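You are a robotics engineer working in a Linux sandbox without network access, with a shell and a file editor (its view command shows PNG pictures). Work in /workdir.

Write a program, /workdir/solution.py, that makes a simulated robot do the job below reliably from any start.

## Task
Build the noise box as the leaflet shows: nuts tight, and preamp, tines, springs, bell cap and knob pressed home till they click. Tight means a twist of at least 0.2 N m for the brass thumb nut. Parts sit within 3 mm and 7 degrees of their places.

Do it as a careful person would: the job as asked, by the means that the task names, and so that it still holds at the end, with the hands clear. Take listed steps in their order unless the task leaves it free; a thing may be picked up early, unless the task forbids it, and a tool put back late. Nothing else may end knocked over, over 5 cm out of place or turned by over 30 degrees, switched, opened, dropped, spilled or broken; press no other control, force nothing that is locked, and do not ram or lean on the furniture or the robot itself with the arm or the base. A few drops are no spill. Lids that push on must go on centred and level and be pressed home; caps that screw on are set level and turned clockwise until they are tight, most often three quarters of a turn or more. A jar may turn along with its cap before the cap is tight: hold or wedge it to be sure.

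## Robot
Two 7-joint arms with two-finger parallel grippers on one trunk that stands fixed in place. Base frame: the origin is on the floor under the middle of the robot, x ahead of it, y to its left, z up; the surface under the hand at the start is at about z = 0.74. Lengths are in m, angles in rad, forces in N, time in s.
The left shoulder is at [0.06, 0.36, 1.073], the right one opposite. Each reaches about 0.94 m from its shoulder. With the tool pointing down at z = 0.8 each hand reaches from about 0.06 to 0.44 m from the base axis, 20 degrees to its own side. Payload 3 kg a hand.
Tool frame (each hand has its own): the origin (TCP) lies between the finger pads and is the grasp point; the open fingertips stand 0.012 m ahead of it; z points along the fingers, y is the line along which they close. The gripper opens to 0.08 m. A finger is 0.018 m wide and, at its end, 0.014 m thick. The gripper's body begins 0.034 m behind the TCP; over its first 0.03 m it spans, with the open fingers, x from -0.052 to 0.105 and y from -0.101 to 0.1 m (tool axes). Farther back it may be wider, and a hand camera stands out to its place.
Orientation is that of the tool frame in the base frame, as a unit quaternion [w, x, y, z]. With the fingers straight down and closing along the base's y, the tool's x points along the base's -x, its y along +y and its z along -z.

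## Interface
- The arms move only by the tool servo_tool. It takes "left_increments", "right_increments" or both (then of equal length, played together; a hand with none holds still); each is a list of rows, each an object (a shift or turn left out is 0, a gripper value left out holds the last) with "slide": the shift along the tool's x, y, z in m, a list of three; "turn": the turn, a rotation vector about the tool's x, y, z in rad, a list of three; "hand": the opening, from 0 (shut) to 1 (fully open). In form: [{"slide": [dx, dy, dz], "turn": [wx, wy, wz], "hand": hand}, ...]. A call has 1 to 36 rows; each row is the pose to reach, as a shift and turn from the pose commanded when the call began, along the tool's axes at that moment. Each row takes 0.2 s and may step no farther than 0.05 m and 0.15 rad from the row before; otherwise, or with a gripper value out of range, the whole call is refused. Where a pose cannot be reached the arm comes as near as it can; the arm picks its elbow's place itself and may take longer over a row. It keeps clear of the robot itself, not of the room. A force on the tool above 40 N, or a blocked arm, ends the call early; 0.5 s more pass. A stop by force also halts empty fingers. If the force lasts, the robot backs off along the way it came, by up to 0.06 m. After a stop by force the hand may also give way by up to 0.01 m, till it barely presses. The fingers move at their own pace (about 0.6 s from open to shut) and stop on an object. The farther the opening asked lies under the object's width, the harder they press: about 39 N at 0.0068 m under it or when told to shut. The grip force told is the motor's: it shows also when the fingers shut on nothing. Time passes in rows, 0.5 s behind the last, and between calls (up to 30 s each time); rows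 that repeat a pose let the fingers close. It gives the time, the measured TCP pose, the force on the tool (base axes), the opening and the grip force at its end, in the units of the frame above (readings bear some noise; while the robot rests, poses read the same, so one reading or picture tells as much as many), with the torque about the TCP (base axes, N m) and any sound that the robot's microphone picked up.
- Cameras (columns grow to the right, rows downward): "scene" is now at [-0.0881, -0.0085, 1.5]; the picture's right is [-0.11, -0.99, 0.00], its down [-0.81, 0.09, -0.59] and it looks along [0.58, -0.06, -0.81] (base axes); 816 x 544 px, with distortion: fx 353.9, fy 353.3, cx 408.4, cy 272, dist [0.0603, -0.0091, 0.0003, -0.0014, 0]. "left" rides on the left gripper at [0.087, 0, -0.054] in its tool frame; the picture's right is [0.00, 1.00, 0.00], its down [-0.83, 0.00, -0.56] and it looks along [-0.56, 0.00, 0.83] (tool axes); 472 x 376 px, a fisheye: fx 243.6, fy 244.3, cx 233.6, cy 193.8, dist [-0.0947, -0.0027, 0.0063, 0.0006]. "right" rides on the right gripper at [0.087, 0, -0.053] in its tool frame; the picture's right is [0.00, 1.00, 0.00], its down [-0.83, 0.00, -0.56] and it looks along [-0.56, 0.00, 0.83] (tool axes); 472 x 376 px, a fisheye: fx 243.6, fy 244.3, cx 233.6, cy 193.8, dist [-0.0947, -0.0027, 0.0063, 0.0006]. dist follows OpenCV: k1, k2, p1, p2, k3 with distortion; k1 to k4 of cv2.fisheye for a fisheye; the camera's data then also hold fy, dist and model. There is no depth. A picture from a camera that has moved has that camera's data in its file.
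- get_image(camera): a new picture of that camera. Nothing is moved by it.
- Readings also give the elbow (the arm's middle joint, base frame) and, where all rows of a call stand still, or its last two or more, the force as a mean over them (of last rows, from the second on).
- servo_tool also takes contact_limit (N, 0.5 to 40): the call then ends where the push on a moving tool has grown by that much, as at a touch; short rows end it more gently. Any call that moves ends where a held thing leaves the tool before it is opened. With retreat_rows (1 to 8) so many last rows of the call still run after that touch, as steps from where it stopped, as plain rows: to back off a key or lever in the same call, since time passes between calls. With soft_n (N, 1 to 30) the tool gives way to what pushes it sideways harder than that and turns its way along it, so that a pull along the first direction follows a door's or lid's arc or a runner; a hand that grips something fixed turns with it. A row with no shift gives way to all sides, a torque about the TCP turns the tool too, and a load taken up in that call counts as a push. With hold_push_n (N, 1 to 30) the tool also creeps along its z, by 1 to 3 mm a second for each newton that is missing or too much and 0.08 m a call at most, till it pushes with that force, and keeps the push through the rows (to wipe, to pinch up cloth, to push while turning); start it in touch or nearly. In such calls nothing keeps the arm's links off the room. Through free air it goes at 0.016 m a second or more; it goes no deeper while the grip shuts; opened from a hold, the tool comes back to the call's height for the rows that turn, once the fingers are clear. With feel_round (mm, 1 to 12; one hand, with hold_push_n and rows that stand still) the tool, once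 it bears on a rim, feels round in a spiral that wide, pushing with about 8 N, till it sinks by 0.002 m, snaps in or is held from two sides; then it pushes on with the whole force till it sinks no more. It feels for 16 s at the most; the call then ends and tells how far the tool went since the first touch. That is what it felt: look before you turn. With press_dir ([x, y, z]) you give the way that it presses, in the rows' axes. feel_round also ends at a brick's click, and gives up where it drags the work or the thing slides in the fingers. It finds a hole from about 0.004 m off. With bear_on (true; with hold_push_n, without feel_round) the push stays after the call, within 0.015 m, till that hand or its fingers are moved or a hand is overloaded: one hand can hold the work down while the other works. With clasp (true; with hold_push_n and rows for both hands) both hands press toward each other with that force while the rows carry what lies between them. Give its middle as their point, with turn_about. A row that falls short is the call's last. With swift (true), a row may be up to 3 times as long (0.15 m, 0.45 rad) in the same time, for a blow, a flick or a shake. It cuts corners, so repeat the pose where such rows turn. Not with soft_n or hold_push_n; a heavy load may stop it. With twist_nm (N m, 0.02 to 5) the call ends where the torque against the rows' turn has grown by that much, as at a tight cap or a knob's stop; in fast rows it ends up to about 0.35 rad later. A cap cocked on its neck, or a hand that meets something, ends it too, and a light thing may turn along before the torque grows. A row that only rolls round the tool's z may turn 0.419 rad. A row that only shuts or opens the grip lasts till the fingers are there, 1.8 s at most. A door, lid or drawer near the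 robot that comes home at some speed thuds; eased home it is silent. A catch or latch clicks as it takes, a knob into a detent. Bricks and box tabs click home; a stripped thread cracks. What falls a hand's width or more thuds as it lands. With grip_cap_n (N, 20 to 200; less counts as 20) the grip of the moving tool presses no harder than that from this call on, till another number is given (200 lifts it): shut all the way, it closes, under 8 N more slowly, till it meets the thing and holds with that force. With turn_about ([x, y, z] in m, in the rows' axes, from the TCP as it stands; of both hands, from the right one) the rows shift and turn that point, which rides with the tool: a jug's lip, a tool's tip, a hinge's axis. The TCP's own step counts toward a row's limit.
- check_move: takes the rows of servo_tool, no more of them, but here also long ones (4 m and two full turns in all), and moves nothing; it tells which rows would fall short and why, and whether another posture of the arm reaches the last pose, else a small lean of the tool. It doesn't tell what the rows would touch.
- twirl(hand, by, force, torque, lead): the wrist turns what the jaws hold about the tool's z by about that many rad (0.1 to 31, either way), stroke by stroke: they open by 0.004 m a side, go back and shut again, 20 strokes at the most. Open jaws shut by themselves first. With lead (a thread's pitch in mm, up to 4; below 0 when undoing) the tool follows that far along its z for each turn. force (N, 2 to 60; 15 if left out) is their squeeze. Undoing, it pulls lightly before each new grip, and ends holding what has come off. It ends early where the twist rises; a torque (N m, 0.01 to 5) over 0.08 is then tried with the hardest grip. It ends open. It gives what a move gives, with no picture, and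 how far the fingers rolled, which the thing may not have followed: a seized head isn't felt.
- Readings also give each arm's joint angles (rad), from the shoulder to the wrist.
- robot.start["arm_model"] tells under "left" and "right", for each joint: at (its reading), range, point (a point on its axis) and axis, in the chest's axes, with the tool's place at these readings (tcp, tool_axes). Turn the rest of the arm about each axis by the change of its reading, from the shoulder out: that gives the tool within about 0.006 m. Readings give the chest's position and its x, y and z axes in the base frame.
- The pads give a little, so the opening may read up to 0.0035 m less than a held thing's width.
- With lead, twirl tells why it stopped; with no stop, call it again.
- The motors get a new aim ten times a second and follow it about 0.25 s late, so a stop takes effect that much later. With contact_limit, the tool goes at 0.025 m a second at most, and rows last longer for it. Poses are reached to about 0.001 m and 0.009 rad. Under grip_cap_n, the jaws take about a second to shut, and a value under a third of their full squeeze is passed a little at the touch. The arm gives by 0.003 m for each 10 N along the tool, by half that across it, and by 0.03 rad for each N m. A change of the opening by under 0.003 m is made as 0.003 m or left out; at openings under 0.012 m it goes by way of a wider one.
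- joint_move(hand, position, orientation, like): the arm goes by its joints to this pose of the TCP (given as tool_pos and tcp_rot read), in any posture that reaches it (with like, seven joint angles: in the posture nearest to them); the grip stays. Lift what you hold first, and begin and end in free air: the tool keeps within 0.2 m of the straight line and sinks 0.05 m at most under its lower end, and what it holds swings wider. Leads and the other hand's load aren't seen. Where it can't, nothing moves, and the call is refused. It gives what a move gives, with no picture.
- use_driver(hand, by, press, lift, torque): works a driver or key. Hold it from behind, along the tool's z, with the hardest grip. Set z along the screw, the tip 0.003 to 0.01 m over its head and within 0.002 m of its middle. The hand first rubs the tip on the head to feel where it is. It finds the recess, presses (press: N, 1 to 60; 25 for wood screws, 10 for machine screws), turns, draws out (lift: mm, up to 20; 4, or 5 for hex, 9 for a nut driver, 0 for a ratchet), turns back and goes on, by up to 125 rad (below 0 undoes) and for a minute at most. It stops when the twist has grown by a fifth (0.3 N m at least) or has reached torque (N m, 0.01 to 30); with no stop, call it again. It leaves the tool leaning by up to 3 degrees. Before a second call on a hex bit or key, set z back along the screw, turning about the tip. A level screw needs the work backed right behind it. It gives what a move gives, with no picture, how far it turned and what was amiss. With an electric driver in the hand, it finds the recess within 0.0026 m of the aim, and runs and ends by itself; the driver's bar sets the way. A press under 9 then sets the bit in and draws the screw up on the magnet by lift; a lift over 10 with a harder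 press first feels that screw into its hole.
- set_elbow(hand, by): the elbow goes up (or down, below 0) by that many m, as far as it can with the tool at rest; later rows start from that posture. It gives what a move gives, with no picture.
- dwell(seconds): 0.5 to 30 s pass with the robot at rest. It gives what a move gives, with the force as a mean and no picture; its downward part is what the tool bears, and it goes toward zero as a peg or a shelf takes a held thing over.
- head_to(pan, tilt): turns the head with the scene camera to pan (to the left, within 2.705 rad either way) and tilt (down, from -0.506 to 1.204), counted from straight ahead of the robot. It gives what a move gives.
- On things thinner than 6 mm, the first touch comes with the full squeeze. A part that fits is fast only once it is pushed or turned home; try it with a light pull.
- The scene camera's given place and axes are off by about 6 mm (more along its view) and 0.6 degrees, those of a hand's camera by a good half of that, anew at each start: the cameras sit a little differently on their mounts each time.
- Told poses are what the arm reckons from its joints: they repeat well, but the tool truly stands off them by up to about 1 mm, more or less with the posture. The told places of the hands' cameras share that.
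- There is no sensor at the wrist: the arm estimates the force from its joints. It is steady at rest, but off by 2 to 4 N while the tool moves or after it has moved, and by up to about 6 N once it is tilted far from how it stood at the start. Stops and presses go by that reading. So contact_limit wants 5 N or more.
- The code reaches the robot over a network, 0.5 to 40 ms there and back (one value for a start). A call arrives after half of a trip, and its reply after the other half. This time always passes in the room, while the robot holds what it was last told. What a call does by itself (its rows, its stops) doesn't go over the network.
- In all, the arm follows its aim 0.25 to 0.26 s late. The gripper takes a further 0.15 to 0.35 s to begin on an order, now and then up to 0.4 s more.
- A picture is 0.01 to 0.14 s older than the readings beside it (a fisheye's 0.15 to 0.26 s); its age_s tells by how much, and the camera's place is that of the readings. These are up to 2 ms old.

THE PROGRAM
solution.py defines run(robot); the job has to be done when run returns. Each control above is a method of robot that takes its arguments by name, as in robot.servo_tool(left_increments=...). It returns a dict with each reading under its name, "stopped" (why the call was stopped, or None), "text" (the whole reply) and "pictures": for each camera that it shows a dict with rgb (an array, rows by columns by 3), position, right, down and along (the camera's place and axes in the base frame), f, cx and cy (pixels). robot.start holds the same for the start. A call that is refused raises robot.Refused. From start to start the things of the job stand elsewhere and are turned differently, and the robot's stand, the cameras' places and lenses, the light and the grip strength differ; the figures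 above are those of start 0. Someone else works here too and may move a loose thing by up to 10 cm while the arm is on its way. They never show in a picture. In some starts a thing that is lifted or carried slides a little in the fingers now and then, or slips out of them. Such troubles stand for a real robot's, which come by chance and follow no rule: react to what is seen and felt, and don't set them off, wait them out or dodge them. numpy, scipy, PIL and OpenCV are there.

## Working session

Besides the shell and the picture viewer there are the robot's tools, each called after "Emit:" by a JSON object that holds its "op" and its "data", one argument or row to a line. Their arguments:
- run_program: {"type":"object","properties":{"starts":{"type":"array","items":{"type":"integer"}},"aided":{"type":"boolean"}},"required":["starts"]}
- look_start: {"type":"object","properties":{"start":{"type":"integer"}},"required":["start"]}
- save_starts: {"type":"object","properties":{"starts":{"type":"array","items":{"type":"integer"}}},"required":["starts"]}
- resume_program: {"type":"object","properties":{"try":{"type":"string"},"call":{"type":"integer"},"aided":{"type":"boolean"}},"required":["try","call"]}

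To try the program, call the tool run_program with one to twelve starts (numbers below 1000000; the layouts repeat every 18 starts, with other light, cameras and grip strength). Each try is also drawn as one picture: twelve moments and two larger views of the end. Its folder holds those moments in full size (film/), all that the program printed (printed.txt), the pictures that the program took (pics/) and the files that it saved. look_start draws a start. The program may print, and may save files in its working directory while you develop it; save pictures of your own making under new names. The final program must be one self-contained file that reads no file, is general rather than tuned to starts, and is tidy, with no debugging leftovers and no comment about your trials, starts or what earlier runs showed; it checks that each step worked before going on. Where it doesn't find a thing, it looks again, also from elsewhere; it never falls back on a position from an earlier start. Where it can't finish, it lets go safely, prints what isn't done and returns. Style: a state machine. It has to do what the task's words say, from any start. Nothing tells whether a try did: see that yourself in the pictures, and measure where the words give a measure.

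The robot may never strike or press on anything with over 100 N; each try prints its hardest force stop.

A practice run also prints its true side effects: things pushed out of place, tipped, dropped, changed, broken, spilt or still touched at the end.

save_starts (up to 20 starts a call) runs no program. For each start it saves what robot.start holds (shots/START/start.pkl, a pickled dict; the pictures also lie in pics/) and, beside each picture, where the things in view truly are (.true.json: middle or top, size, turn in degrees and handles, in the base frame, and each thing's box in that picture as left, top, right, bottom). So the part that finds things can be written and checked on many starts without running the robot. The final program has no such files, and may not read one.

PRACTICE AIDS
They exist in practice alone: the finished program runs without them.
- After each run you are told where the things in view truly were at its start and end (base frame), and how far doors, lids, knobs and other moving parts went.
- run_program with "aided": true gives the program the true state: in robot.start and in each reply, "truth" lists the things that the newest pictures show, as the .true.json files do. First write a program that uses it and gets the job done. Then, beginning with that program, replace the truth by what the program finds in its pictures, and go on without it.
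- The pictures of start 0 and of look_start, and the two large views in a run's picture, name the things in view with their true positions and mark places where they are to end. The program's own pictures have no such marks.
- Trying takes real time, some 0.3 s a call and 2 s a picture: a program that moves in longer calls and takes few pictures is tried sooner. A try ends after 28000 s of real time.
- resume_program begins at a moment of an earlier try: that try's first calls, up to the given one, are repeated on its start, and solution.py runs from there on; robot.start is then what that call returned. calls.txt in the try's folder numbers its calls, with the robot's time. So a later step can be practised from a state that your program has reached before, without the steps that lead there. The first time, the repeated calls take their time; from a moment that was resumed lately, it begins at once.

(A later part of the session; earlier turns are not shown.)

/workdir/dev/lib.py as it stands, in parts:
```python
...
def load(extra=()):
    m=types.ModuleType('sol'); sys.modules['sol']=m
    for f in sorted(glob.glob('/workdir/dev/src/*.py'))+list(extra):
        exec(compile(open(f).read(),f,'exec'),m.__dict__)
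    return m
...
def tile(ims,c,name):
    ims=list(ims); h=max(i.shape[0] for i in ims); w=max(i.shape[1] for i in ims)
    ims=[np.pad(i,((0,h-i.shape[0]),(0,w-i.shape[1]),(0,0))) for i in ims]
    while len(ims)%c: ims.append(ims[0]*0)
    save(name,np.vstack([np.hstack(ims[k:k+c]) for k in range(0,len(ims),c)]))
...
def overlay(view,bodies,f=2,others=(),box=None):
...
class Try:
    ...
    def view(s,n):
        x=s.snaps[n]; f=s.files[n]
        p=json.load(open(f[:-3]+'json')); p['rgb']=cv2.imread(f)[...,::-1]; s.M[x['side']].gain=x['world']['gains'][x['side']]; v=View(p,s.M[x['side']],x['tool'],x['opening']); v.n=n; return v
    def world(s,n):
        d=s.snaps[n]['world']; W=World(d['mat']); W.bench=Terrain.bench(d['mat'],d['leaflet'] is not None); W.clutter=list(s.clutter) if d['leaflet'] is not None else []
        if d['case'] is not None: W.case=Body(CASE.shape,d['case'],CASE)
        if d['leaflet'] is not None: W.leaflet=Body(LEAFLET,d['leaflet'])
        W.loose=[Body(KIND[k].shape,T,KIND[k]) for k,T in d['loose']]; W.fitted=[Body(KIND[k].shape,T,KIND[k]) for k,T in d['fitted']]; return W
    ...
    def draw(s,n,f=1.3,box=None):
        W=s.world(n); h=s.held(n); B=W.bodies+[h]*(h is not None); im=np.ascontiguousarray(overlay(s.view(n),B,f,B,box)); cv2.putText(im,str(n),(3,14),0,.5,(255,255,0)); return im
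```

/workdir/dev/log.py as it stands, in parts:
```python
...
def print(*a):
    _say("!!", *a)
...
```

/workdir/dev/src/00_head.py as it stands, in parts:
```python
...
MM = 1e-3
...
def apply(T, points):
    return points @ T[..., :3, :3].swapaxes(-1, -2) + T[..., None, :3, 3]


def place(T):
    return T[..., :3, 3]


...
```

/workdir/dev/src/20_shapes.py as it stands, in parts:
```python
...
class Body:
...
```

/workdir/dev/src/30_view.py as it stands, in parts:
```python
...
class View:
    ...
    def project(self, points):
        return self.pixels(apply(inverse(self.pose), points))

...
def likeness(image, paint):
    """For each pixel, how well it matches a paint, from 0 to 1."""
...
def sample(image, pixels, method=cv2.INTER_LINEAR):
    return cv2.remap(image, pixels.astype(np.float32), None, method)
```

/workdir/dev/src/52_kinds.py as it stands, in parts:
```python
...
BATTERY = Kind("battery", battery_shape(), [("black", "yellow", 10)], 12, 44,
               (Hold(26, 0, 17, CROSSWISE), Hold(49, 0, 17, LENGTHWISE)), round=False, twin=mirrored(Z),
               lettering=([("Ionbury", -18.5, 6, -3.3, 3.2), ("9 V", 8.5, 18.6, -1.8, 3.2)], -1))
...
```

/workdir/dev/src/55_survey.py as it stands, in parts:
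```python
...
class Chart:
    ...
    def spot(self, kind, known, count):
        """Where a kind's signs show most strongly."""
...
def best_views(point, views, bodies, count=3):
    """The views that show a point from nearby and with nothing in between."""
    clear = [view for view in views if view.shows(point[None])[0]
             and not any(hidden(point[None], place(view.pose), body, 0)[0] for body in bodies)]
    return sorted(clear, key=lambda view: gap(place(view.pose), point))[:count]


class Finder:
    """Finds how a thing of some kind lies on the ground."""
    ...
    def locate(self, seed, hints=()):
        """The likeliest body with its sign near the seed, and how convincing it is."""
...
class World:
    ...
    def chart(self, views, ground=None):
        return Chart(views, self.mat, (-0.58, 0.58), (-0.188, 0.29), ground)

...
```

```bash
cd /workdir; sed -n 74,112p runs/012_start0/printed.txt | cut -c1-200; sed -n 10,40p runs/008_start0/printed.txt | cut -c1-300
```

```text
fwd 16.0 t 285.9 p [ 0.4205 -0.2396  0.8138] f [ 0.6 -0.7  0.7] tq [0.03, -0.1, -0.09] w 0.0238 g 18.0 |  
  truth [('soundboar', [0.475, -0.138, 0.81], -91.0, 0), ('brass thu', [0.42, -0.239, 0.805], 162.0, 0)]
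fwd 20.0 t 293.9 p [ 0.4195 -0.2388  0.8137] f [-2.6 -1.7  1.3] tq [0.46, -0.17, 0.0] w 0.0243 g 18.1 |  
fwd 24.1 t 301.4 p [ 0.4196 -0.2388  0.8125] f [-2.7 -1.4  1.3] tq [0.5, -0.16, -0.09] w 0.0243 g 18.4 |  
fwd 28.1 t 309.1 p [ 0.4192 -0.2388  0.8125] f [-3.6  2.3  1.8] tq [0.17, -0.03, 0.13] w 0.024 g 16.8 |  
  truth [('soundboar', [0.475, -0.138, 0.81], -91.0, 0), ('brass thu', [0.421, -0.24, 0.804], -166.0, 0)]
fwd 32.1 t 317.5 p [ 0.4201 -0.2395  0.8106] f [ 0.3 -3.1 -4.3] tq [0.3, -0.17, 0.06] w 0.0245 g 18.3 |  
fwd 36.1 t 325.3 p [ 0.4194 -0.2392  0.81  ] f [-5.9  2.   0.5] tq [0.38, -0.2, 0.04] w 0.0241 g 17.2 |  
fwd 38.2 t 333.0 p [ 0.4203 -0.2394  0.8104] f [-0.2  2.7  0. ] tq [0.11, -0.18, 0.13] w 0.0241 g 18.2 | row 8 (left hand): the torque grew by the amount asked 
  truth [('soundboar', [0.475, -0.138, 0.81], -91.0, 0), ('brass thu', [0.42, -0.24, 0.802], -22.0, 0)]
still t 334.4 p [ 0.4203 -0.2395  0.8104] f [-0.4  3.6  1.3] tq [0.08, -0.26, 0.0] w 0.0241 g 17.9 |  
open t 335.5 p [ 0.4199 -0.2397  0.8105] f [-0.2  0.9  0.3] tq [0.1, -0.19, 0.01] w 0.0342 g 0.1 |  
  truth [('soundboar', [0.475, -0.138, 0.81], -91.0, 0), ('brass thu', [0.42, -0.24, 0.802], -22.0, 0)]
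shut t 339.5 p [ 0.4197 -0.2394  0.8101] f [ 0.2 -1.1  1.6] tq [0.11, -0.16, 0.02] w 0.0241 g 17.9 |  
inch -0.277 t 340.6 p [ 0.4196 -0.2394  0.8101] f [-0.9  1.3  0.5] tq [0.23, -0.21, 0.12] w 0.0243 g 18.2 |  
inch -0.311 t 341.8 p [ 0.4197 -0.2394  0.8101] f [ 2.  -2.6  0. ] tq [0.28, -0.11, 0.04] w 0.0245 g 18.4 |  
inch -0.338 t 342.9 p [ 0.4197 -0.2394  0.8101] f [ 1.3 -3.1 -0.7] tq [0.11, -0.05, 0.06] w 0.0245 g 18.1 |  
inch -0.374 t 344.0 p [ 0.4199 -0.2394  0.8101] f [ 0.2 -2.3  0.3] tq [0.13, -0.13, 0.07] w 0.0245 g 18.6 |  
inch -0.399 t 345.2 p [ 0.4199 -0.2394  0.8101] f [-0.4 -1.6  0.4] tq [0.35, -0.19, 0.09] w 0.0245 g 18.6 |  
inch -0.431 t 346.3 p [ 0.4198 -0.2393  0.8101] f [-1.4 -1.1  0.5] tq [0.18, -0.17, 0.09] w 0.0245 g 17.9 |  
inch -0.460 t 347.4 p [ 0.4197 -0.2393  0.8101] f [-1.2  0.3  0.9] tq [0.16, -0.06, 0.12] w 0.0245 g 18.1 |  
open t 348.6 p [ 0.4197 -0.2393  0.8101] f [-0.4 -1.5 -0.2] tq [0.25, -0.09, 0.04] w 0.0343 g 0.0 |  
  truth [('soundboar', [0.475, -0.138, 0.81], -91.0, 0), ('brass thu', [0.42, -0.24, 0.802], -23.0, 0)]
shut t 351.1 p [ 0.4197 -0.2393  0.8101] f [ 0.5 -2.9 -0.2] tq [0.03, -0.05, 0.0] w 0.024 g 39.3 |  
inch -0.487 t 352.2 p [ 0.4197 -0.2393  0.8101] f [ 1.  -2.5  1.3] tq [0.04, -0.01, 0.17] w 0.024 g 39.5 |  
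inch -0.520 t 353.3 p [ 0.4198 -0.2393  0.8101] f [-0.4 -1.8  0.8] tq [0.03, -0.14, 0.14] w 0.024 g 39.1 |  
inch -0.549 t 354.4 p [ 0.4199 -0.2394  0.8101] f [ 0.5 -0.7  2. ] tq [0.03, -0.03, 0.16] w 0.0238 g 38.9 |  
inch -0.584 t 355.6 p [ 0.4199 -0.2393  0.8101] f [ 2.8 -1.4 -0.8] tq [0.26, 0.1, 0.03] w 0.0236 g 39.2 |  
inch -0.611 t 356.7 p [ 0.4199 -0.2394  0.8102] f [2.1 0.1 1.4] tq [0.03, 0.11, 0.14] w 0.0236 g 38.7 |  
inch -0.639 t 357.8 p [ 0.4199 -0.2393  0.8102] f [ 2.  -2.   1.2] tq [0.46, -0.01, 0.1] w 0.0236 g 38.7 |  
inch -0.668 t 359.0 p [ 0.42   -0.2394  0.8102] f [ 0.1 -0.3  0.8] tq [0.17, -0.09, 0.06] w 0.0236 g 38.9 |  
open t 360.1 p [ 0.4199 -0.2394  0.8102] f [ 0.8 -0.1  0.6] tq [0.12, -0.02, 0.0] w 0.0337 g 0.1 |  
  truth [('soundboar', [0.475, -0.138, 0.81], -91.0, 0), ('brass thu', [0.42, -0.24, 0.802], -24.0, 0)]
twirl -0.842 t 375.4 p [ 0.4203 -0.24    0.81  ] f [-0.8 -2.1 -0.5] tq [0.33, -0.14, 0.08] w 0.0372 g 0.0 | t the wrist rose to the torque asked for {'fingers rolled': 0.855, 'strokes': 2}
the twist at the wrist rose to the torque asked for
  truth [('soundboar', [0.474, -0.138, 0.81], -91.0, 0), ('brass thu', [0.42, -0.24, 0.802], -26.0, 0)]
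jm left dt 2.8 dq 1.2 err [ 0.1  0.3 -0.3] [-4. -4. -4.] qerr 0.01 c 0.01 
jm right dt 1.8 dq 0.7 err [ 0.   0.5 -0.2] [-4.  0.  2.] qerr 0.08 c 0.01 
shut t 386.1 p [ 0.5474 -0.4298  0.8606] f [-0.4 -1.  -1.2] tq [0.12, -0.17, 0.14] w 0.0043 g 38.7 |  
touch t 92.0 p [ 0.4291 -0.2412  0.8086] f [ 0.2 -0.1 -0.7] tq [0.12, -0.09, 0.05] w 0.0364 g 0.1 |  
feel t 96.9 p [ 0.4312 -0.2382  0.8068] f [ 0.7 -1.  -1.7] tq [0.16, -0.04, -0.01] w 0.0364 g 0.1 | row 4 (right hand): the force on the tool passed its limit at 40 N (the readings are from after the stop) {'the right tool went since the first touch': [0.0021, 0.003, 0.0002]}
  truth []
twirl t 159.7 p [ 0.4251 -0.2404  0.8077] f [-1.3  0.3 -1.5] tq [0.19, -0.33, 0.05] w 0.0124 g 0.0 |  {'fingers rolled': 11.694, 'strokes': 9}
er_force: 0.0
right_joint angles: [1.279, 0.269, -0.808, 2.717, 0.705, 0.304, 2.075]
right_elbow: [0.1569, -0.244, 1.362]
chest position: [-0.0001, -0.0001, 1.0732]
chest axes: [[1.0, 0.0, 0.0], [0.0, 1.0, 0.0], [0.0, 0.0, 1.0]]
head pan, tilt: [-0.11, 0.944]
stops so far: 2, the hardest at 50 N
fingers rolled: 11.694
strokes: 9
  truth []
twirl t 227.6 p [ 0.4216 -0.2407  0.807 ] f [ 0.1 -0.9 -1.5] tq [0.05, 0.0, -0.03] w 0.0122 g 0.0 |  {'fingers rolled': 10.612, 'strokes': 8}
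r_force: 0.0
right_joint angles: [0.588, 0.164, -0.229, 2.765, 0.187, 0.229, 0.522]
right_elbow: [0.1791, -0.3029, 1.372]
chest position: [-0.0001, -0.0001, 1.0732]
chest axes: [[1.0, 0.0, 0.0], [0.0, 1.0, 0.0], [0.0, 0.0, 1.0]]
head pan, tilt: [-0.11, 0.944]
stops so far: 2, the hardest at 50 N
fingers rolled: 10.612
strokes: 8
  truth []
twirl t 261.6 p [ 0.4206 -0.2408  0.8074] f [ 0.6 -0.1 -2.8] tq [0.12, -0.1, 0.02] w 0.0124 g 0.1 | o hard, or the strokes slip, at about 0.18 N m {'fingers rolled': 2.461, 'strokes': 5}
06, 0.234, 0.082]
right_elbow: [0.1769, -0.3001, 1.372]
chest position: [-0.0001, -0.0001, 1.0732]
chest axes: [[1.0, 0.0, 0.0], [0.0, 1.0, 0.0], [0.0, 0.0, 1.0]]
head pan, tilt: [-0.11, 0.944]
```

```bash
cd /workdir; cat > /tmp/q.py <<'E'
import pickle,sys
for s in sys.argv[1:]:
    d=pickle.load(open(f'runs/018_start{s}/snap.pkl','rb'))
    print('---',s)
    for sn in d['snaps']:
        if sn['state']=='TIGHTEN':
            T=[t for t in sn['truth'] if 'nut' in t['name'] and t['centre'][2]>0.79]
            print(sn['n'],sn['job'],[(round(t['centre'][2],4),t['yaw']) for t in T])
E
python /tmp/q.py 235 236 237 | head -40; python - <<'E'
import pickle
d=pickle.load(open('/workdir/runs/018_start235/snap.pkl','rb'))
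print([t for t in d['snaps'][-1]['truth'] if 'nut' in t['name']][0])
E
```

```text
--- 235
232 4 [(0.808, 82.0)]
270 4 [(0.802, 62.0)]
310 4 [(0.802, 57.0)]
358 4 [(0.802, 51.0)]
410 4 [(0.802, 49.0)]
480 5 [(0.802, 47.0), (0.808, 118.0)]
589 5 [(0.802, 47.0), (0.802, 99.0)]
726 5 [(0.802, 46.0), (0.802, 90.0)]
--- 236
235 4 [(0.808, 32.0)]
275 4 [(0.802, 8.0)]
319 4 [(0.802, 5.0)]
369 4 [(0.802, 1.0)]
409 4 [(0.802, -4.0)]
482 5 [(0.808, 55.0), (0.802, -6.0)]
565 5 [(0.802, 34.0), (0.802, -6.0)]
674 5 [(0.802, 20.0), (0.802, -7.0)]
783 5 [(0.802, 15.0), (0.802, -8.0)]
--- 237
226 4 [(0.808, 29.0)]
261 4 [(0.802, 7.0)]
301 4 [(0.802, 2.0)]
347 4 [(0.802, -1.0)]
387 4 [(0.802, -4.0)]
461 5 [(0.802, -6.0), (0.808, 96.0)]
574 5 [(0.802, -6.0), (0.802, 75.0)]
703 5 [(0.802, -7.0), (0.802, 65.0)]
818 5 [(0.802, -9.0), (0.802, 62.0)]
{'name': 'brass thumb nut', 'centre': [0.466, 0.196, 0.756], 'size': [0.025, 0.025, 0.014], 'yaw': 161.0, 'tilt': 0, 'foot_top_z': [0.749, 0.763]}
```

```bash
cd /workdir; f(){ grep -v twist_nm runs/018_start$1/log.txt | cut -c1-150 | awk -v a=$2 -v b=$3 '$1>=a && $1<=b'; }; echo 242; f 242 0 141; echo 241; f 241 795 880; echo 243; f 243 700 720; echo 244; f 244 750 830
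```

```text
242
   0      0   SURVEY
  39     42     calib 0.76 (579.6,-90.4,749.0) (-2.4,1.7,-4.3,0.0,0.4,0.0) 7
  81     91     calib 0.71 (580.0,-89.4,749.1) (0.2,1.0,-3.1,-0.3,-0.3,-0.3) 8
  81     91     seen soundboard(-267,65,31)t0
  81     91     seen bell(204,-127,9)t0
  81     91     seen preamp(-245,-141,9)t0
  81     91     seen microphone puck(131,-175,8)t18
  81     91     seen red tine(289,112,60)t0
  81     91     seen orange tine(170,112,55)t0
  81     91     seen yellow tine(369,112,50)t0
  81     91     seen green tine(210,111,45)t0
  81     91     seen blue tine(329,112,40)t0
  81     91     seen purple tine(250,112,36)t0
  81     91     seen thumb nut(-54,-186,-2)t0
  81     91     seen thumb nut(92,169,-0)t21
  81     91     seen thumb nut(-171,-182,-2)t0
  81     91     seen thumb nut(42,-145,7)t0
  81     91     seen knob(344,62,8)t0
  81     91     seen spring(243,30,30)t0
  81     91     seen spring(301,30,30)t0
  81     91     seen bell cap(477,45,-2)t0
  81     91     seen spring(61,224,0)t90
  81     91     missing ['battery']
  81     91 == 0 battery
  81     91   SEARCH
  85    127     track (0.68) d(0.0,-1.9,0.0) r(-0.0,-0.0,-0.5) 
  88    131     track (0.71) d(-0.6,0.3,0.0) r(-0.0,0.0,-0.0) 
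  91    134     track (0.83) d(0.1,-0.0,0.0) r(-0.0,0.0,0.3) 
  91    134 == 0 battery
  91    134   LOCATE
  98    145     locate battery(30,-3,67)t95 m0.67 err(119.8,-420.2,59.5) t95/0 v [94, 98]
  98    145 !! battery, locate: it is not where it was
  98    145   RECOVER
  99    147 == 0 battery
  99    147   SEARCH
 102    150     track (0.74) d(0.1,2.3,0.0) r(0.0,0.0,0.1) 
 105    153     track (0.68) d(0.7,-0.4,-0.0) r(0.0,-0.0,0.3) 
 108    156     track (0.72) d(-0.7,-0.2,0.0) r(0.0,0.0,-0.2) 
 111    160     track (0.71) d(0.5,0.6,0.0) r(-0.0,-0.0,0.1) 
 114    164     track (0.74) d(-1.3,-0.1,0.0) r(0.0,0.0,-0.1) 
 118    172     track (0.80) d(0.5,-1.8,0.0) r(-0.0,-0.0,-0.2) 
 122    179     track (0.54) d(1.0,2.6,-0.0) r(0.0,-0.0,-0.0) 
 125    183     track (0.63) d(0.6,-0.7,-0.0) r(-0.0,-0.0,0.4) 
 128    187     track (0.66) d(-1.7,0.4,-0.0) r(0.0,-0.0,-0.3) 
 132    195     track (0.73) d(0.7,-2.8,0.0) r(-0.0,0.0,-0.1) 
 136    202     track (0.72) d(-2.1,2.3,-0.0) r(0.0,-0.0,0.6) 
 140    207     track (0.71) d(2.3,-2.5,0.0) r(-0.0,-0.0,-0.7) 
 140    207 !! SKIP battery it is nowhere in sight
 140    207 !! preamp, search: it is nowhere in sight
 140    207   RECOVER
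 140    207 == 1 preamp
 140    207   LOCATE
241
 798   1736 !! thumb nut, tighten: the nut is not tight
 798   1736   RECOVER
 799   1737   TIGHTEN
 799   1737     sweep right 1.0
 803   1740     track (0.36) d(3.6,0.7,-0.0) r(0.0,0.0,-2.8) 
 804   1743      . servo_tool right {'contact_limit': 9} z0.8211 F(-1,0,0) o35.4 stopped in row 11 (right hand): the force on the tool changed by as m
 804   1743 !! thumb nut, tighten: stopped in row 11 (right hand): the force on the tool changed by as much as was asked; the commanded pose now lies 
 804   1743   RECOVER
 805   1745   TIGHTEN
 805   1745     sweep right 1.1
 809   1748     track (0.40) d(-0.1,0.5,-0.0) r(0.0,0.0,0.0) 
 810   1750      . servo_tool right {'contact_limit': 9} z0.8214 F(-1,-0,0) o35.4 stopped in row 11 (right hand): the force on the tool changed by as 
 810   1750 !! thumb nut, tighten: stopped in row 11 (right hand): the force on the tool changed by as much as was asked; the commanded pose now lies 
 810   1750   RECOVER
 811   1752   TIGHTEN
 811   1752     sweep right 1.1
 815   1755     track (0.37) d(-0.0,-0.1,-0.0) r(0.0,-0.0,0.1) 
 816   1758      . servo_tool right {'contact_limit': 9} z0.8212 F(-0,0,1) o35.4 stopped in row 11 (right hand): the force on the tool changed by as m
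 816   1758 !! SKIP thumb nut stopped in row 11 (right hand): the force on the tool changed by as much as was asked; the commanded pose now lies on th
 816   1758 !! thumb nut, tighten: stopped in row 11 (right hand): the force on the tool changed by as much as was asked; the commanded pose now lies 
 816   1758   RECOVER
 817   1760 == 6 thumb nut
 817   1760   LOCATE
 825   1770     locate thumb nut(-55,-118,7)t0 m2.00 err(0.9,-0.3,-0.7) t0/0 v [821, 825]
 825   1770   PICK
 825   1770     grasp left c0.4 w25 lean 0/0 at(0,0,16) 
 829   1776     refine (0.86) d(0.7,0.6,0.0) r(-0.0,-0.0,0.0) 
 833   1781   CARRY
 836   1785   ALIGN
 838   1786     track (0.42) d(1.3,2.1,-0.0) r(0.0,0.0,-0.3) 
 838   1786     in hand (0.68,0.70) d(0.5,0.8,0.7) r(-0.0,0.0,0.0) err(1.6,-0.8,-0.3) t0/0
 838   1786   INSERT
 841   1790      . servo_tool left {'contact_limit': 7} z0.8227 F(0,-1,2) o24.2 stopped in row 6 (left hand): the force on the tool changed by as much
 841   1790     lower 0.0168  left 6.0 off(-0.2,-0.4) 
 842   1791      . servo_tool left {'hold_push_n': 14} z0.8215 F(-3,3,13) o24.2   
 843   1792     press 14  left 4.7 off(0.5,-0.2) 
 846   1794     track (0.44) d(-0.3,0.4,-0.1) r(0.0,0.0,-0.0) 
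 846   1794     in hand (0.49,0.70) d(-0.5,0.4,0.4) r(-4.1,-2.1,0.0) err(0.7,-0.1,-0.6) t4/6
 846   1794   INSERT
 849   1798      . servo_tool left {'contact_limit': 7} z0.8216 F(2,-1,1) o23.9 stopped in row 6 (left hand): the force on the tool changed by as much
 849   1798     lower 0.0166  left 5.5 off(0.1,-0.6) 
 850   1800      . servo_tool left {'hold_push_n': 14} z0.8198 F(-3,5,14) o23.9   
 851   1800     press 14  left 3.7 off(0.2,-0.2) 
 854   1803     track (0.40) d(0.0,-0.1,-0.0) r(0.0,0.0,-0.1) 
 854   1803     in hand (0.33,0.78) d(0.0,-0.5,0.4) r(-9.1,-4.8,0.0) err(1.2,-1.0,-0.9) t10/11
 854   1803   INSERT
 857   1807      . servo_tool left {'contact_limit': 7} z0.8205 F(2,0,1) o23.9 stopped in row 9 (left hand): the force on the tool changed by as much 
 857   1807     lower 0.0167  left 5.2 off(0.4,-0.8) 
 858   1808      . servo_tool left {'hold_push_n': 14} z0.8195 F(-3,4,13) o23.9   
 859   1809     press 14  left 2.3 off(0.6,-0.3) 
 861   1812   VERIFY
 863   1812     track (0.39) d(0.3,0.3,0.0) r(-0.0,-0.0,0.0) 
 863   1812     refine (0.15) d(0.1,0.1,-2.1) r(-0.2,-0.1,0.0) 
 870   1823     track (0.41) d(-0.5,-0.2,-0.0) r(-0.0,0.0,0.0) 
 870   1823     refine (0.23) d(-0.5,0.2,0.2) r(-0.3,-0.8,0.0) 
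 876   1830 !! thumb nut, verify: it does not sit in its place
 876   1830   RECOVER
 877   1832 == 6 thumb nut
 877   1832   LOCATE
243
 704   1552 !! thumb nut, tighten: the nut is not tight
 704   1552   RECOVER
 705   1553   TIGHTEN
 705   1553     sweep right 1.1
 709   1556     track (0.15) d(-0.0,0.1,-0.0) r(0.0,-0.0,-0.0) 
 709   1556 !! thumb nut, tighten: the box is not where it was
 709   1556   RECOVER
 710   1558   FIND_BOX
 716   1564     track (0.82) d(-0.2,0.3,0.0) r(0.0,-0.0,0.1) 
 716   1564   RECOVER
 716   1564   TIGHTEN
 716   1564 !! thumb nut, tighten: no room to turn the nut
 716   1564   RECOVER
 716   1564   TIGHTEN
 716   1564 !! SKIP thumb nut no room to turn the nut
 716   1564 !! thumb nut, tighten: no room to turn the nut
 716   1564   RECOVER
 716   1564 == 6 thumb nut
 716   1564   LOCATE
244
 753   1696 !! thumb nut, tighten: the nut is not tight
 753   1696   RECOVER
 754   1698   TIGHTEN
 754   1698 !! thumb nut, tighten: no room to turn the nut
 754   1698   RECOVER
 755   1700   TIGHTEN
 755   1700 !! thumb nut, tighten: no room to turn the nut
 755   1700   RECOVER
 755   1700   TIGHTEN
 755   1700 !! SKIP thumb nut no room to turn the nut
 755   1700 !! thumb nut, tighten: no room to turn the nut
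 755   1700   RECOVER
 755   1700 == 6 thumb nut
 755   1700   LOCATE
 762   1710     locate thumb nut(-110,-153,7)t0 m1.97 err(0.4,0.3,0.1) t0/0 v [758, 762]
 762   1710   PICK
 762   1710     grasp right c0.5 w25 lean 0/0 at(-0,0,16) 
 767   1718     refine (0.74) d(-0.1,0.4,-0.0) r(-0.0,0.0,0.0) 
 771   1723   CARRY
 774   1727   ALIGN
 776   1728     track (0.41) d(3.5,2.0,0.0) r(0.0,-0.0,-3.0) 
 776   1728     in hand (0.94,0.91) d(-0.1,-0.1,0.3) r(-0.0,0.1,0.0) err(0.3,0.7,0.5) t0/0
 779   1730     track (0.43) d(0.3,1.1,0.0) r(-0.0,-0.0,-0.2) 
 779   1730     in hand (0.91,0.91) d(0.0,-0.1,-0.1) r(-0.1,0.0,0.0) err(0.4,0.3,1.1) t0/0
 782   1732     track (0.45) d(-0.2,-0.1,0.0) r(-0.0,-0.0,0.1) 
 782   1732     in hand (0.91,0.90) d(-0.2,-0.1,-0.1) r(-0.1,0.0,0.0) err(-0.3,0.5,0.5) t0/0
 782   1732   INSERT
 785   1736      . servo_tool right {'contact_limit': 7} z0.8241 F(-1,2,3) o23.8 stopped in row 5 (right hand): the force on the tool changed by as mu
 785   1736     lower 0.0172  left 6.3 off(0.0,0.7) 
 786   1738      . servo_tool right {'hold_push_n': 14} z0.8223 F(-0,5,10) o23.8   
 787   1738     press 14  left 4.6 off(0.6,1.6) 
 790   1741     track (0.47) d(0.6,0.1,0.0) r(-0.0,-0.0,-0.2) 
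 790   1741     in hand (0.35,0.68) d(-0.1,-0.2,0.7) r(-8.7,4.9,0.0) err(0.0,0.6,0.9) t10/9
 790   1741   INSERT
 793   1744      . servo_tool right {'contact_limit': 7} z0.8231 F(0,1,3) o23.5 stopped in row 7 (right hand): the force on the tool changed by as muc
 793   1744     lower 0.0166  left 6.0 off(0.5,1.1) 
 794   1746      . servo_tool right {'hold_push_n': 14} z0.8226 F(-1,3,14) o23.5   
 795   1747     press 14  left 5.7 off(0.2,1.3) 
 798   1749     track (0.43) d(-0.1,-2.2,-0.0) r(-0.0,0.0,-0.0) 
 798   1749     in hand (0.42,0.53) d(0.7,0.6,-0.3) r(-0.1,0.0,-0.0) err(0.7,1.4,0.1) t1/5
 798   1749   INSERT
 801   1752      . servo_tool right {'contact_limit': 7} z0.8272 F(-0,1,2) o23.5 stopped in row 4 (right hand): the force on the tool changed by as mu
 801   1752     lower 0.0172  left 9.9 off(-0.4,0.2) 
 803   1753     track (0.43) d(-0.3,0.5,-0.0) r(-0.0,-0.0,0.1) 
 803   1753     in hand (0.43,0.73) d(-1.3,-1.6,0.0) r(-4.7,2.6,-0.0) err(-0.0,-0.7,1.0) t5/5
 804   1754   INSERT
 807   1757      . servo_tool right {'contact_limit': 7} z0.8274 F(-1,0,1) o23.5 stopped in row 5 (right hand): the force on the tool changed by as mu
 807   1757     lower 0.0169  left 11.2 off(0.0,0.3) 
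 808   1766      . servo_tool right {'hold_push_n': 10, 'feel_round': 2.5} z0.8106 F(-0,0,1) o23.5 stopped in row 6 (right hand): it sank and bears ag
 808   1766     press 10 {'feel_round': 2.5} left -5.6 off(-0.5,6.7) 
 810   1768   VERIFY
 812   1769     track (0.39) d(0.0,0.3,-0.0) r(-0.0,0.0,1.1) 
 812   1769     refine (0.17) d(-0.4,0.2,-0.3) r(0.1,0.2,0.0) 
 818   1777     track (0.42) d(-0.1,1.4,-0.0) r(0.0,0.0,-0.0) 
 818   1777     refine (0.16) d(-0.1,0.4,0.4) r(-0.6,-1.0,-0.0) 
 824   1786 !! thumb nut, verify: it does not sit in its place
 824   1786   RECOVER
 825   1788 == 6 thumb nut
 825   1788   LOCATE
```

```bash
cd /workdir; cat dev/lib.py dev/t_surv3.py dev/show.py; cat dev/src/30_view.py | head -75
```

```text
# loads the program's sources as a module for offline work
import sys,types,glob,pickle,os
def load(extra=()):
    m=types.ModuleType('sol'); sys.modules['sol']=m
    for f in sorted(glob.glob('/workdir/dev/src/*.py'))+list(extra):
        exec(compile(open(f).read(),f,'exec'),m.__dict__)
    return m
sol=load(); globals().update({k:v for k,v in sol.__dict__.items() if not k.startswith('__')})
np.set_printoptions(precision=3,suppress=True,linewidth=170)
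def logs(run): return pickle.load(open(f'/workdir/runs/{run}/log.pkl','rb'))
def start(n): return pickle.load(open(f'/workdir/shots/{n%18}/start.pkl','rb'))
def save(name,rgb): cv2.imwrite('/workdir/tmp/'+name,np.ascontiguousarray(np.clip(rgb,0,255).astype(np.uint8)[...,::-1]))
def tile(ims,c,name):
    ims=list(ims); h=max(i.shape[0] for i in ims); w=max(i.shape[1] for i in ims)
    ims=[np.pad(i,((0,h-i.shape[0]),(0,w-i.shape[1]),(0,0))) for i in ims]
    while len(ims)%c: ims.append(ims[0]*0)
    save(name,np.vstack([np.hstack(ims[k:k+c]) for k in range(0,len(ims),c)]))
def big(im,f): return cv2.resize(np.ascontiguousarray(im),None,fx=f,fy=f,interpolation=cv2.INTER_CUBIC)
RUNS={s:f'013_start{s}' for s in range(108,117)}; RUNS.update({s:f'014_start{s}' for s in [*range(117,126),131]})
def overlay(view,bodies,f=2,others=(),box=None):
    im=big(np.clip(view.image,0,255).astype(np.uint8),f).copy()
    for b in bodies:
        p,a,s=edge_samples(b,view,others)
        if len(p):
            for u,v in (view.project(apply(b.pose,p))+0.5)*f-0.5: cv2.circle(im,(int(round(u*16)),int(round(v*16))),14,(255,0,255),-1,cv2.LINE_AA,4)
    if box is not None:
        c,r=box; u,v=(view.project(c[None])[0]*f).astype(int); im=np.pad(im,((r,r),(r,r),(0,0))); u=np.clip(u,0,im.shape[1]-2*r); v=np.clip(v,0,im.shape[0]-2*r); im=im[v:v+2*r,u:u+2*r]
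    return im[::-1,::-1]
def views_of(L,mounts,tag=None,side=None):
    return [View(l['picture'],mounts[l['side']],l['tool'],l['opening']) for l in L if l['side']!='scene' and (tag is None or l['tag'] in tag) and (side is None or l['side']==side)]
def mounts_of(s):
    cal=pickle.load(open('/workdir/tmp/cal.pkl','rb')); M={k:Mount() for k in ('left','right')}
    for k in M: T=cal[s][0][k]; M[k].offset=np.r_[T[:3,3],rotation_vector(T[:3,:3])] if T.ndim==2 else T
    return M,cal[s][1][1]
def truth_of(L):
    d={}
    for l in L:
        for t in l.get('truth') or []: d[(t['name'],tuple(t['centre']))]=t
    return list(d.values())
def closeups(L,M):
    # (truth entry, views) for each close-up pair
    T=sorted(L[-1]['truth'] if L[-1]['tag']=='start' else truth_of(L),key=lambda t:t['centre'][1]); out=[]; i=0
    C=[l for l in L if l['tag'] not in ('survey','calib','leaflet','parked','start')]
    while i+1<len(C):
        a,b=C[i],C[i+1]
        if a['tag']==b['tag'] and abs(gap(place(a['tool']),place(b['tool']))-0.13)<0.015 and np.abs(a['tool'][:3,:3]-b['tool'][:3,:3]).max()<0.03:
            V=views_of([a,b],M); ray=V[0].told[:3,2]; mid=(place(V[0].told)+place(V[1].told))/2
            t=min((t for t in T if t['name']==a['tag']),key=lambda t:-unit(np.array(t['centre'])-mid)@ray); out.append((t,V)); i+=2
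        else: i+=1
    return out
KINDS={'teal microphone puck':'puck','block battery':'battery','soundboard':'board','copper bell':'bell','green preamp block':'preamp','brass thumb nut':'nut','coil spring':'spring','red tine':'red','yellow tine':'yellow','orange tine':'orange','green tine':'green'}
KIND={k.name:k for k in LOOSE}
def world_of(s):
    d=pickle.load(open(f'/workdir/tmp/world{s}.pkl','rb')); W=World(d['mat']); W.bench=Terrain.bench(d['mat'],True); W.case=Body(CASE.shape,d['case'],CASE); W.leaflet=Body(LEAFLET,d['leaflet'])
    W.clutter=d['clutter']; W.loose=[Body(KIND[n].shape,T,KIND[n]) for n,T in d['loose']]; M={k:Mount() for k in ('left','right')}
    for k in M: M[k].offset=d['mounts'][k]
    return W,M
import json
class Try:
    def __init__(s,name):
        s.dir=glob.glob(f'/workdir/runs/*{name}')[-1] if not os.path.isdir(f'/workdir/runs/{name}') else f'/workdir/runs/{name}'
        s.dir=sorted(glob.glob(f'/workdir/runs/*{name}'))[-1]; d=pickle.load(open(s.dir+'/snap.pkl','rb')); s.snaps={x['n']:x for x in d['snaps']}; s.clutter=d['clutter'] or []; s.start=d['start']
        s.M={k:Mount() for k in ('left','right')}; last=d['snaps'][-1]['world']
        F=sorted((f for f in glob.glob(s.dir+'/pics/*.png') if not f.endswith('scene.png') and '/000_' not in f),key=lambda f:int(os.path.basename(f).split('_')[0])); s.files={}; i=0
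        for n,x in s.snaps.items():
            j=next((j for j in range(i,min(i+6,len(F))) if gap(json.load(open(F[j][:-3]+'json'))['position'],place(x['tool']@shift(EYE)))<0.0035),None)
            if j is not None: s.files[n]=F[j]; i=j+1
        for k in s.M: s.M[k].offset=last['mounts'][k]; s.M[k].gain=last['gains'][k]
    def view(s,n):
        x=s.snaps[n]; f=s.files[n]
        p=json.load(open(f[:-3]+'json')); p['rgb']=cv2.imread(f)[...,::-1]; s.M[x['side']].gain=x['world']['gains'][x['side']]; v=View(p,s.M[x['side']],x['tool'],x['opening']); v.n=n; return v
    def world(s,n):
        d=s.snaps[n]['world']; W=World(d['mat']); W.bench=Terrain.bench(d['mat'],d['leaflet'] is not None); W.clutter=list(s.clutter) if d['leaflet'] is not None else []
        if d['case'] is not None: W.case=Body(CASE.shape,d['case'],CASE)
        if d['leaflet'] is not None: W.leaflet=Body(LEAFLET,d['leaflet'])
        W.loose=[Body(KIND[k].shape,T,KIND[k]) for k,T in d['loose']]; W.fitted=[Body(KIND[k].shape,T,KIND[k]) for k,T in d['fitted']]; return W
    def held(s,n):
        x=s.snaps[n]; k=JOBS[x['job']].kind
        return None if x['held'] is None else Body(k.shape,x['tool']@x['held'],k)
    def draw(s,n,f=1.3,box=None):
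        W=s.world(n); h=s.held(n); B=W.bodies+[h]*(h is not None); im=np.ascontiguousarray(overlay(s.view(n),B,f,B,box)); cv2.putText(im,str(n),(3,14),0,.5,(255,255,0)); return im
# repeats the whole survey on tries' pictures, compares with the truth and writes tmp/worldN.pkl
from lib import *
import time,warnings; warnings.simplefilter('error',RuntimeWarning)
for r in sys.argv[1:]:
    t=Try(r); ns=[n for n,x in t.snaps.items() if x['state']=='SURVEY' and n in t.files]; first=min(n for n,x in t.snaps.items() if x['state']!='SURVEY'); W=t.world(first)
    V=[t.view(n) for n in ns]; V=[v for v in V if place(v.pose)[2]>0.749+0.265]; W.loose=[]; W.clutter=[]; t0=time.time(); W.explore(V)
    truth=[q for n in ns for q in t.snaps[n]['truth']]; bad=[]
    for b in W.loose:
        key=b.kind.name if b.kind in TINE else b.kind.name.split()[-1]; T=[q for q in truth if key in q['name'] and (q['name']!='white bell cap' or b.kind is CAP)]
        if T:
            q=min(T,key=lambda q:gap(q['centre'],b.centre))
            if gap(q['centre'],b.centre)>.004 or abs(q['tilt']-tilt(b.pose)/DEG)>12: bad.append('%s %.0fmm t%.0f/%d'%(key,gap(q['centre'],b.centre)*1e3,tilt(b.pose)/DEG,q['tilt']))
    pickle.dump(dict(mat=W.mat,case=W.case.pose,leaflet=W.leaflet.pose,clutter=W.clutter[:1],loose=[(b.kind.name,b.pose) for b in W.loose],mounts={k:t.M[k].offset for k in t.M}),open('/workdir/tmp/world%s.pkl'%r.split('start')[1],'wb'))
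    print(r,'%.0fs'%(time.time()-t0),'missing',[k.name for k in LOOSE if W.missing(k)],bad,[(b.kind.name,(apply(inverse(W.mat),b.centre[None])[0]*1e3).round().tolist(),round(tilt(b.pose)/DEG)) for b in W.loose if b.kind in(KNOB,CAP)],flush=True)
# show.py cols zoom run:n,n,n ...   (zoom z>2: crop round the held/current part)
from lib import *
ims=[]; c,f=int(sys.argv[1]),float(sys.argv[2])
for a in sys.argv[3:]:
    r,ns=a.split(':'); t=Try(r)
    for n in map(int,ns.split(',')):
        n=min(t.snaps,key=lambda k:abs(k-n)); x=t.snaps[n]; h=t.held(n)
        ims.append(t.draw(n,f,None if f<=2 else ((h or Body(JOBS[x['job']].kind.shape,x['part'])).centre,220)))
tile(ims,c,'a.png')

# ------------------------------------------------------------------------------------- pictures

EYE = MM * np.array([87.0, 0.0, -54.0])
MAT_BLUE = np.array([80, 110, 143], np.float32)
ANY_HUE = (-90, 400)
PAINTS = {  # ranges of hue, saturation and value in a balanced picture
    "mat": ((203, 218), (0.3, 0.62), (50, 400)),
    "wood": ((25, 40), (0.16, 0.54), (105, 400)),
    "walnut": ((-15, 27), (0.13, 0.6), (25, 175)),
    "brass": ((34, 62), (0.38, 1.1), (35, 400)),
    "copper": ((8, 28), (0.45, 1.1), (35, 400)),
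    "teal": ((171, 199), (0.27, 1.1), (35, 400)),
    "red": ((-14, 13), (0.48, 1.1), (45, 400)),
    "orange": ((15, 29), (0.53, 1.1), (60, 400)),
    "yellow": ((38, 62), (0.5, 1.1), (100, 400)),
    "green": ((85, 169), (0.3, 1.1), (35, 400)),
    "blue": ((219, 246), (0.3, 1.1), (50, 400)),
    "purple": ((252, 312), (0.24, 1.1), (45, 400)),
    "black": (ANY_HUE, (-0.1, 1.1), (-20, 72)),
    "steel": (ANY_HUE, (-0.1, 0.27), (55, 400)),
    "white": (ANY_HUE, (-0.1, 0.24), (165, 900)),
    "paper": (ANY_HUE, (-0.1, 0.2), (110, 900)),
}


def finger_corners(opening):
    """Boxes round the parts of the two fingers, as corners in the tool frame."""
    inner = opening / 2 / MM
    sections = [(12, 9, inner, inner + 14), (-7, 9, inner, inner + 14),
                (-22, 10.5, inner + 3, inner + 27), (-34, 10.5, inner + 3, inner + 27)]
    rings = [MM * np.array([[x, y, z] for x in (-half, half) for y in (near, far)])
             for z, half, near, far in sections]
    return [np.vstack(pair) * [1, side, 1] for pair in zip(rings, rings[1:]) for side in (-1, 1)]


class Mount:
    """How a camera truly sits, as seen from where it is said to sit, and its colour gains."""

    def __init__(self):
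        self.offset, self.gain = np.zeros(6), np.ones(3, np.float32)


class View:
    """One picture with its camera model and the mask of the pixels that show the room."""

    def __init__(self, picture, mount, tool=None, opening=0.0):
        axes = np.array([picture["right"], picture["down"], picture["along"]]).T
        self.told, self.mount, self.tool = pose(nearest_rotation(axes), picture["position"]), mount, tool
        self.focal = np.array([picture["f"], picture.get("fy", picture["f"])])
        self.middle = np.array([picture["cx"], picture["cy"]])
        self.dist, self.fisheye = picture["dist"], picture["model"] == "fisheye"
        self.image = cv2.GaussianBlur(np.asarray(picture["rgb"], np.float32), (0, 0), 0.6)
        self.mask = np.ones(self.image.shape[:2], np.float32)
        if tool is not None:
            self.mask_gripper(opening)
        self.balance()

    @property
    def pose(self):
        return self.told @ displacement(self.mount.offset)

    def mask_gripper(self, opening):
        v, u = np.indices(self.mask.shape)
        off = np.stack([u, v], -1) - self.middle
        self.mask[np.linalg.norm(off / self.focal, axis=-1) > 0.92] = 0
        edge = self.project(apply(self.tool, MM * np.array([[22, y, -33] for y in span(-105, 105, 10)])))
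        self.mask[v > np.interp(u, *edge[np.argsort(edge[:, 0])].T) - 6] = 0
        for corners in finger_corners(opening):
            outline = cv2.convexHull(self.project(apply(self.tool, corners)).round().astype(np.int32))
            cv2.fillConvexPoly(self.mask, outline, 0)
        self.mask = cv2.erode(self.mask, np.ones((5, 5)), borderValue=0)

    def balance(self):
        """Evens out light and colour cast by the blue of the mat."""
```

```bash
cd /workdir/dev; export OMP_NUM_THREADS=1 OPENBLAS_NUM_THREADS=1; python - <<'E'
from lib import *
t=Try('018_start242'); ns=[n for n in t.snaps if n<=12]; ims=[t.draw(n,1.0) for n in ns[:3]]
t=Try('018_start241'); ims+=[t.draw(n,1.0) for n in (809,846)]
t=Try('018_start243'); ims+=[t.draw(n,1.0) for n in (709,)]
tile(ims,3,'a.png')
E
```

```text
(no output)
```

View /workdir/tmp/a.png

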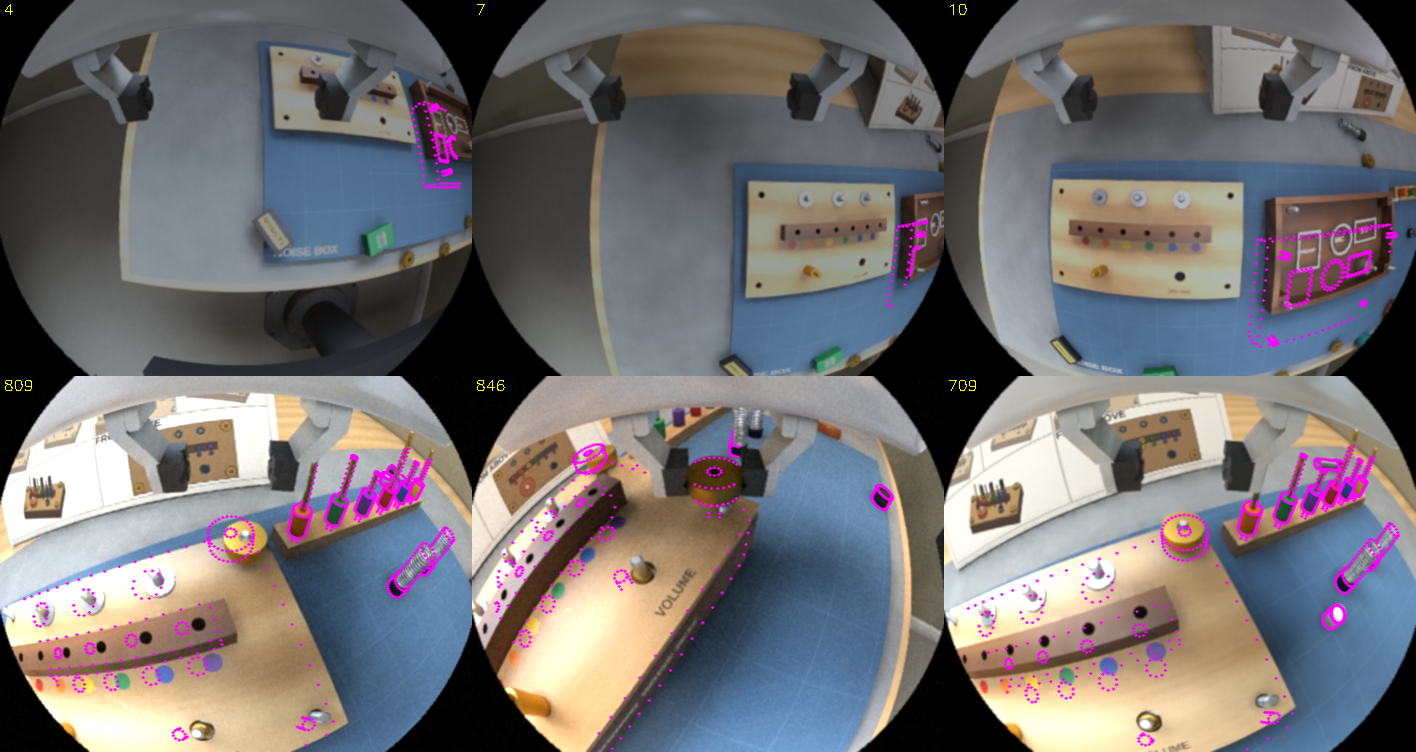

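```bash
cd /workdir/dev; export OMP_NUM_THREADS=1 OPENBLAS_NUM_THREADS=1; sed -n 75,130p src/30_view.py; python - <<'E'
from lib import *
t=Try('018_start242'); ns=[n for n,x in t.snaps.items() if x['state']=='SURVEY' and n in t.files]; first=min(n for n,x in t.snaps.items() if x['state']!='SURVEY'); W=t.world(first)
V=[t.view(n) for n in ns]; V=[v for v in V if place(v.pose)[2]>0.749+0.265]
ch=W.chart(V,W.bench); print([ (s*1e3).round() for s in ch.spot(BATTERY,[W.leaflet,W.case]+W.loose,6)])
seed=np.array([.412,.3,.761]); near=best_views(seed,V,W.bodies); print([v.n for v in near])
b,m=Finder(BATTERY,W.bench,near,W.bodies).locate(seed); print(b.centre,m)
for v in near: print(v.n,v.mount.gain,[sample(v.image,v.project(apply(b.pose,np.array([p])*MM))[None])[0,0] for p in ([0,5,17],[0,10,17],[-15,-5,17])])
tile([255*np.dstack([ch.likeness(p,.01)]*3)[::-1] for p in ('black','yellow')]+[overlay(v,[],3,(),(seed,100)) for v in near],2,'a.png')
E
```

```text
        """Evens out light and colour cast by the blue of the mat."""
        red, green, blue = np.moveaxis(self.image, -1, 0)
        on_mat = (self.mask > 0) & (blue > 1.35 * red) & (blue > 1.12 * green) & (blue > 45)
        if on_mat.mean() > 0.02:
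            self.mount.gain = MAT_BLUE / np.median(self.image[on_mat], 0)
        self.image *= self.mount.gain

    def layers(self, pixels, paints, blur):
        """At the pixels: the blurred picture, and likewise the mask and two paints' likeness."""
        size = np.array(self.mask.shape[::-1])
        flat = pixels.reshape(-1, 2)[::7]
        low = np.clip(flat.min(0) - 3 * blur - 4, 0, size - 8).astype(int)
        high = np.clip(flat.max(0) + 3 * blur + 5, low + 8, size).astype(int)
        window = np.s_[low[1]:high[1], low[0]:high[0]]
        image = self.image[window]
        planes = cv2.merge([self.mask[window], likeness(image, paints[0]), likeness(image, paints[-1])])
        return [sample(cv2.GaussianBlur(layer, (0, 0), blur), pixels - low) for layer in (image, planes)]

    def pixels(self, points):
        """Pixels of points that are given in the camera's frame."""
        x, y, z = np.moveaxis(points, -1, 0)
        k = self.dist
        if self.fisheye:
            r = np.hypot(x, y) + 1e-9
            angle = np.arctan2(r, z)
            s = angle * angle
            scale = angle * (1 + s * (k[0] + s * (k[1] + s * (k[2] + s * k[3])))) / r
            u, v = x * scale, y * scale
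        else:
            x, y = (np.clip(c / np.maximum(z, MM), -1.6, 1.6) for c in (x, y))
            s = x * x + y * y
            scale = 1 + s * (k[0] + s * (k[1] + s * k[4]))
            u = x * scale + 2 * k[2] * x * y + k[3] * (s + 2 * x * x)
            v = y * scale + 2 * k[3] * x * y + k[2] * (s + 2 * y * y)
        return np.stack([u, v], -1) * self.focal + self.middle

    def project(self, points):
        return self.pixels(apply(inverse(self.pose), points))

    def shows(self, points):
        return sample(self.mask, self.project(points)[None])[0] > 0.99


def likeness(image, paint):
    """For each pixel, how well it matches a paint, from 0 to 1."""
    hue, saturation, value = cv2.split(cv2.cvtColor(image, cv2.COLOR_RGB2HSV))
    hue[hue > 320] -= 360
    match = 0.5
    for plane, (low, high), softness in zip((hue, saturation, value), PAINTS[paint], (6, 0.12, 30)):
        match = np.minimum(match, np.minimum(plane - low, high - plane) / softness)
    return np.maximum(match + 0.5, 0)


def sample(image, pixels, method=cv2.INTER_LINEAR):
    return cv2.remap(image, pixels.astype(np.float32), None, method)

[]
[4, 13, 7]
[0.412 0.3   0.758] 1.5171987551023585
4 [0.888 0.929 0.942] [array([148.878, 149.951, 139.194], dtype=float32), array([ 95.889,  97.904, 106.405], dtype=float32), array([149.202, 150.415, 138.56 ], dtype=float32)]
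13 [0.888 0.929 0.942] [array([157.139, 161.437, 133.916], dtype=float32), array([72.477, 71.614, 67.255], dtype=float32), array([156.099, 160.368, 135.443], dtype=float32)]
7 [0.888 0.929 0.942] [array([146.447, 150.704, 116.016], dtype=float32), array([61.888, 61.938, 62.729], dtype=float32), array([151.487, 156.428, 114.136], dtype=float32)]
```

```bash
cd /workdir/dev; export OMP_NUM_THREADS=1 OPENBLAS_NUM_THREADS=1; python - <<'E'
from lib import *
t=Try('018_start242'); ims=[]
for n in (4,7,10,13):
    v=t.view(n); print(n,v.mount.gain); ims.append(overlay(v,[],4,(),(np.array([.412,.3,.761]),130)))
for n in (146,150,154):
    n=min(t.snaps,key=lambda k:abs(k-n)); v=t.view(n); print(n,v.mount.gain)
for r in ('018_start235','018_start236','018_start237','018_start243'):
    t=Try(r); n=min(n for n,x in t.snaps.items() if x['state']=='PICK'); v=t.view(n); b=Body(BATTERY.shape,t.snaps[n]['part'])
    ims.append(overlay(v,[],2,(),(b.centre,130))); print(r,[sample(v.image,v.project(apply(b.pose,np.array([p])*MM))[None])[0,0] for p in ([0,5.5,17],[0,10,17])])
tile(ims,4,'a.png')
E
```

```text
4 [0.6   0.63  0.667]
7 [0.601 0.629 0.657]
10 [0.695 0.715 0.747]
13 [0.624 0.644 0.668]
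147 [0.566 0.571 0.579]
151 [0.864 0.833 0.806]
151 [0.864 0.833 0.806]
018_start235 [array([230.565, 177.568,  57.753], dtype=float32), array([56.625, 60.554, 64.701], dtype=float32)]
018_start236 [array([183.143, 141.976,  38.619], dtype=float32), array([32.106, 31.85 , 34.839], dtype=float32)]
018_start237 [array([161.359, 160.884,  70.374], dtype=float32), array([42.331, 41.711, 46.488], dtype=float32)]
018_start243 [array([206.152, 191.09 , 132.822], dtype=float32), array([127.445, 133.609, 149.003], dtype=float32)]
```

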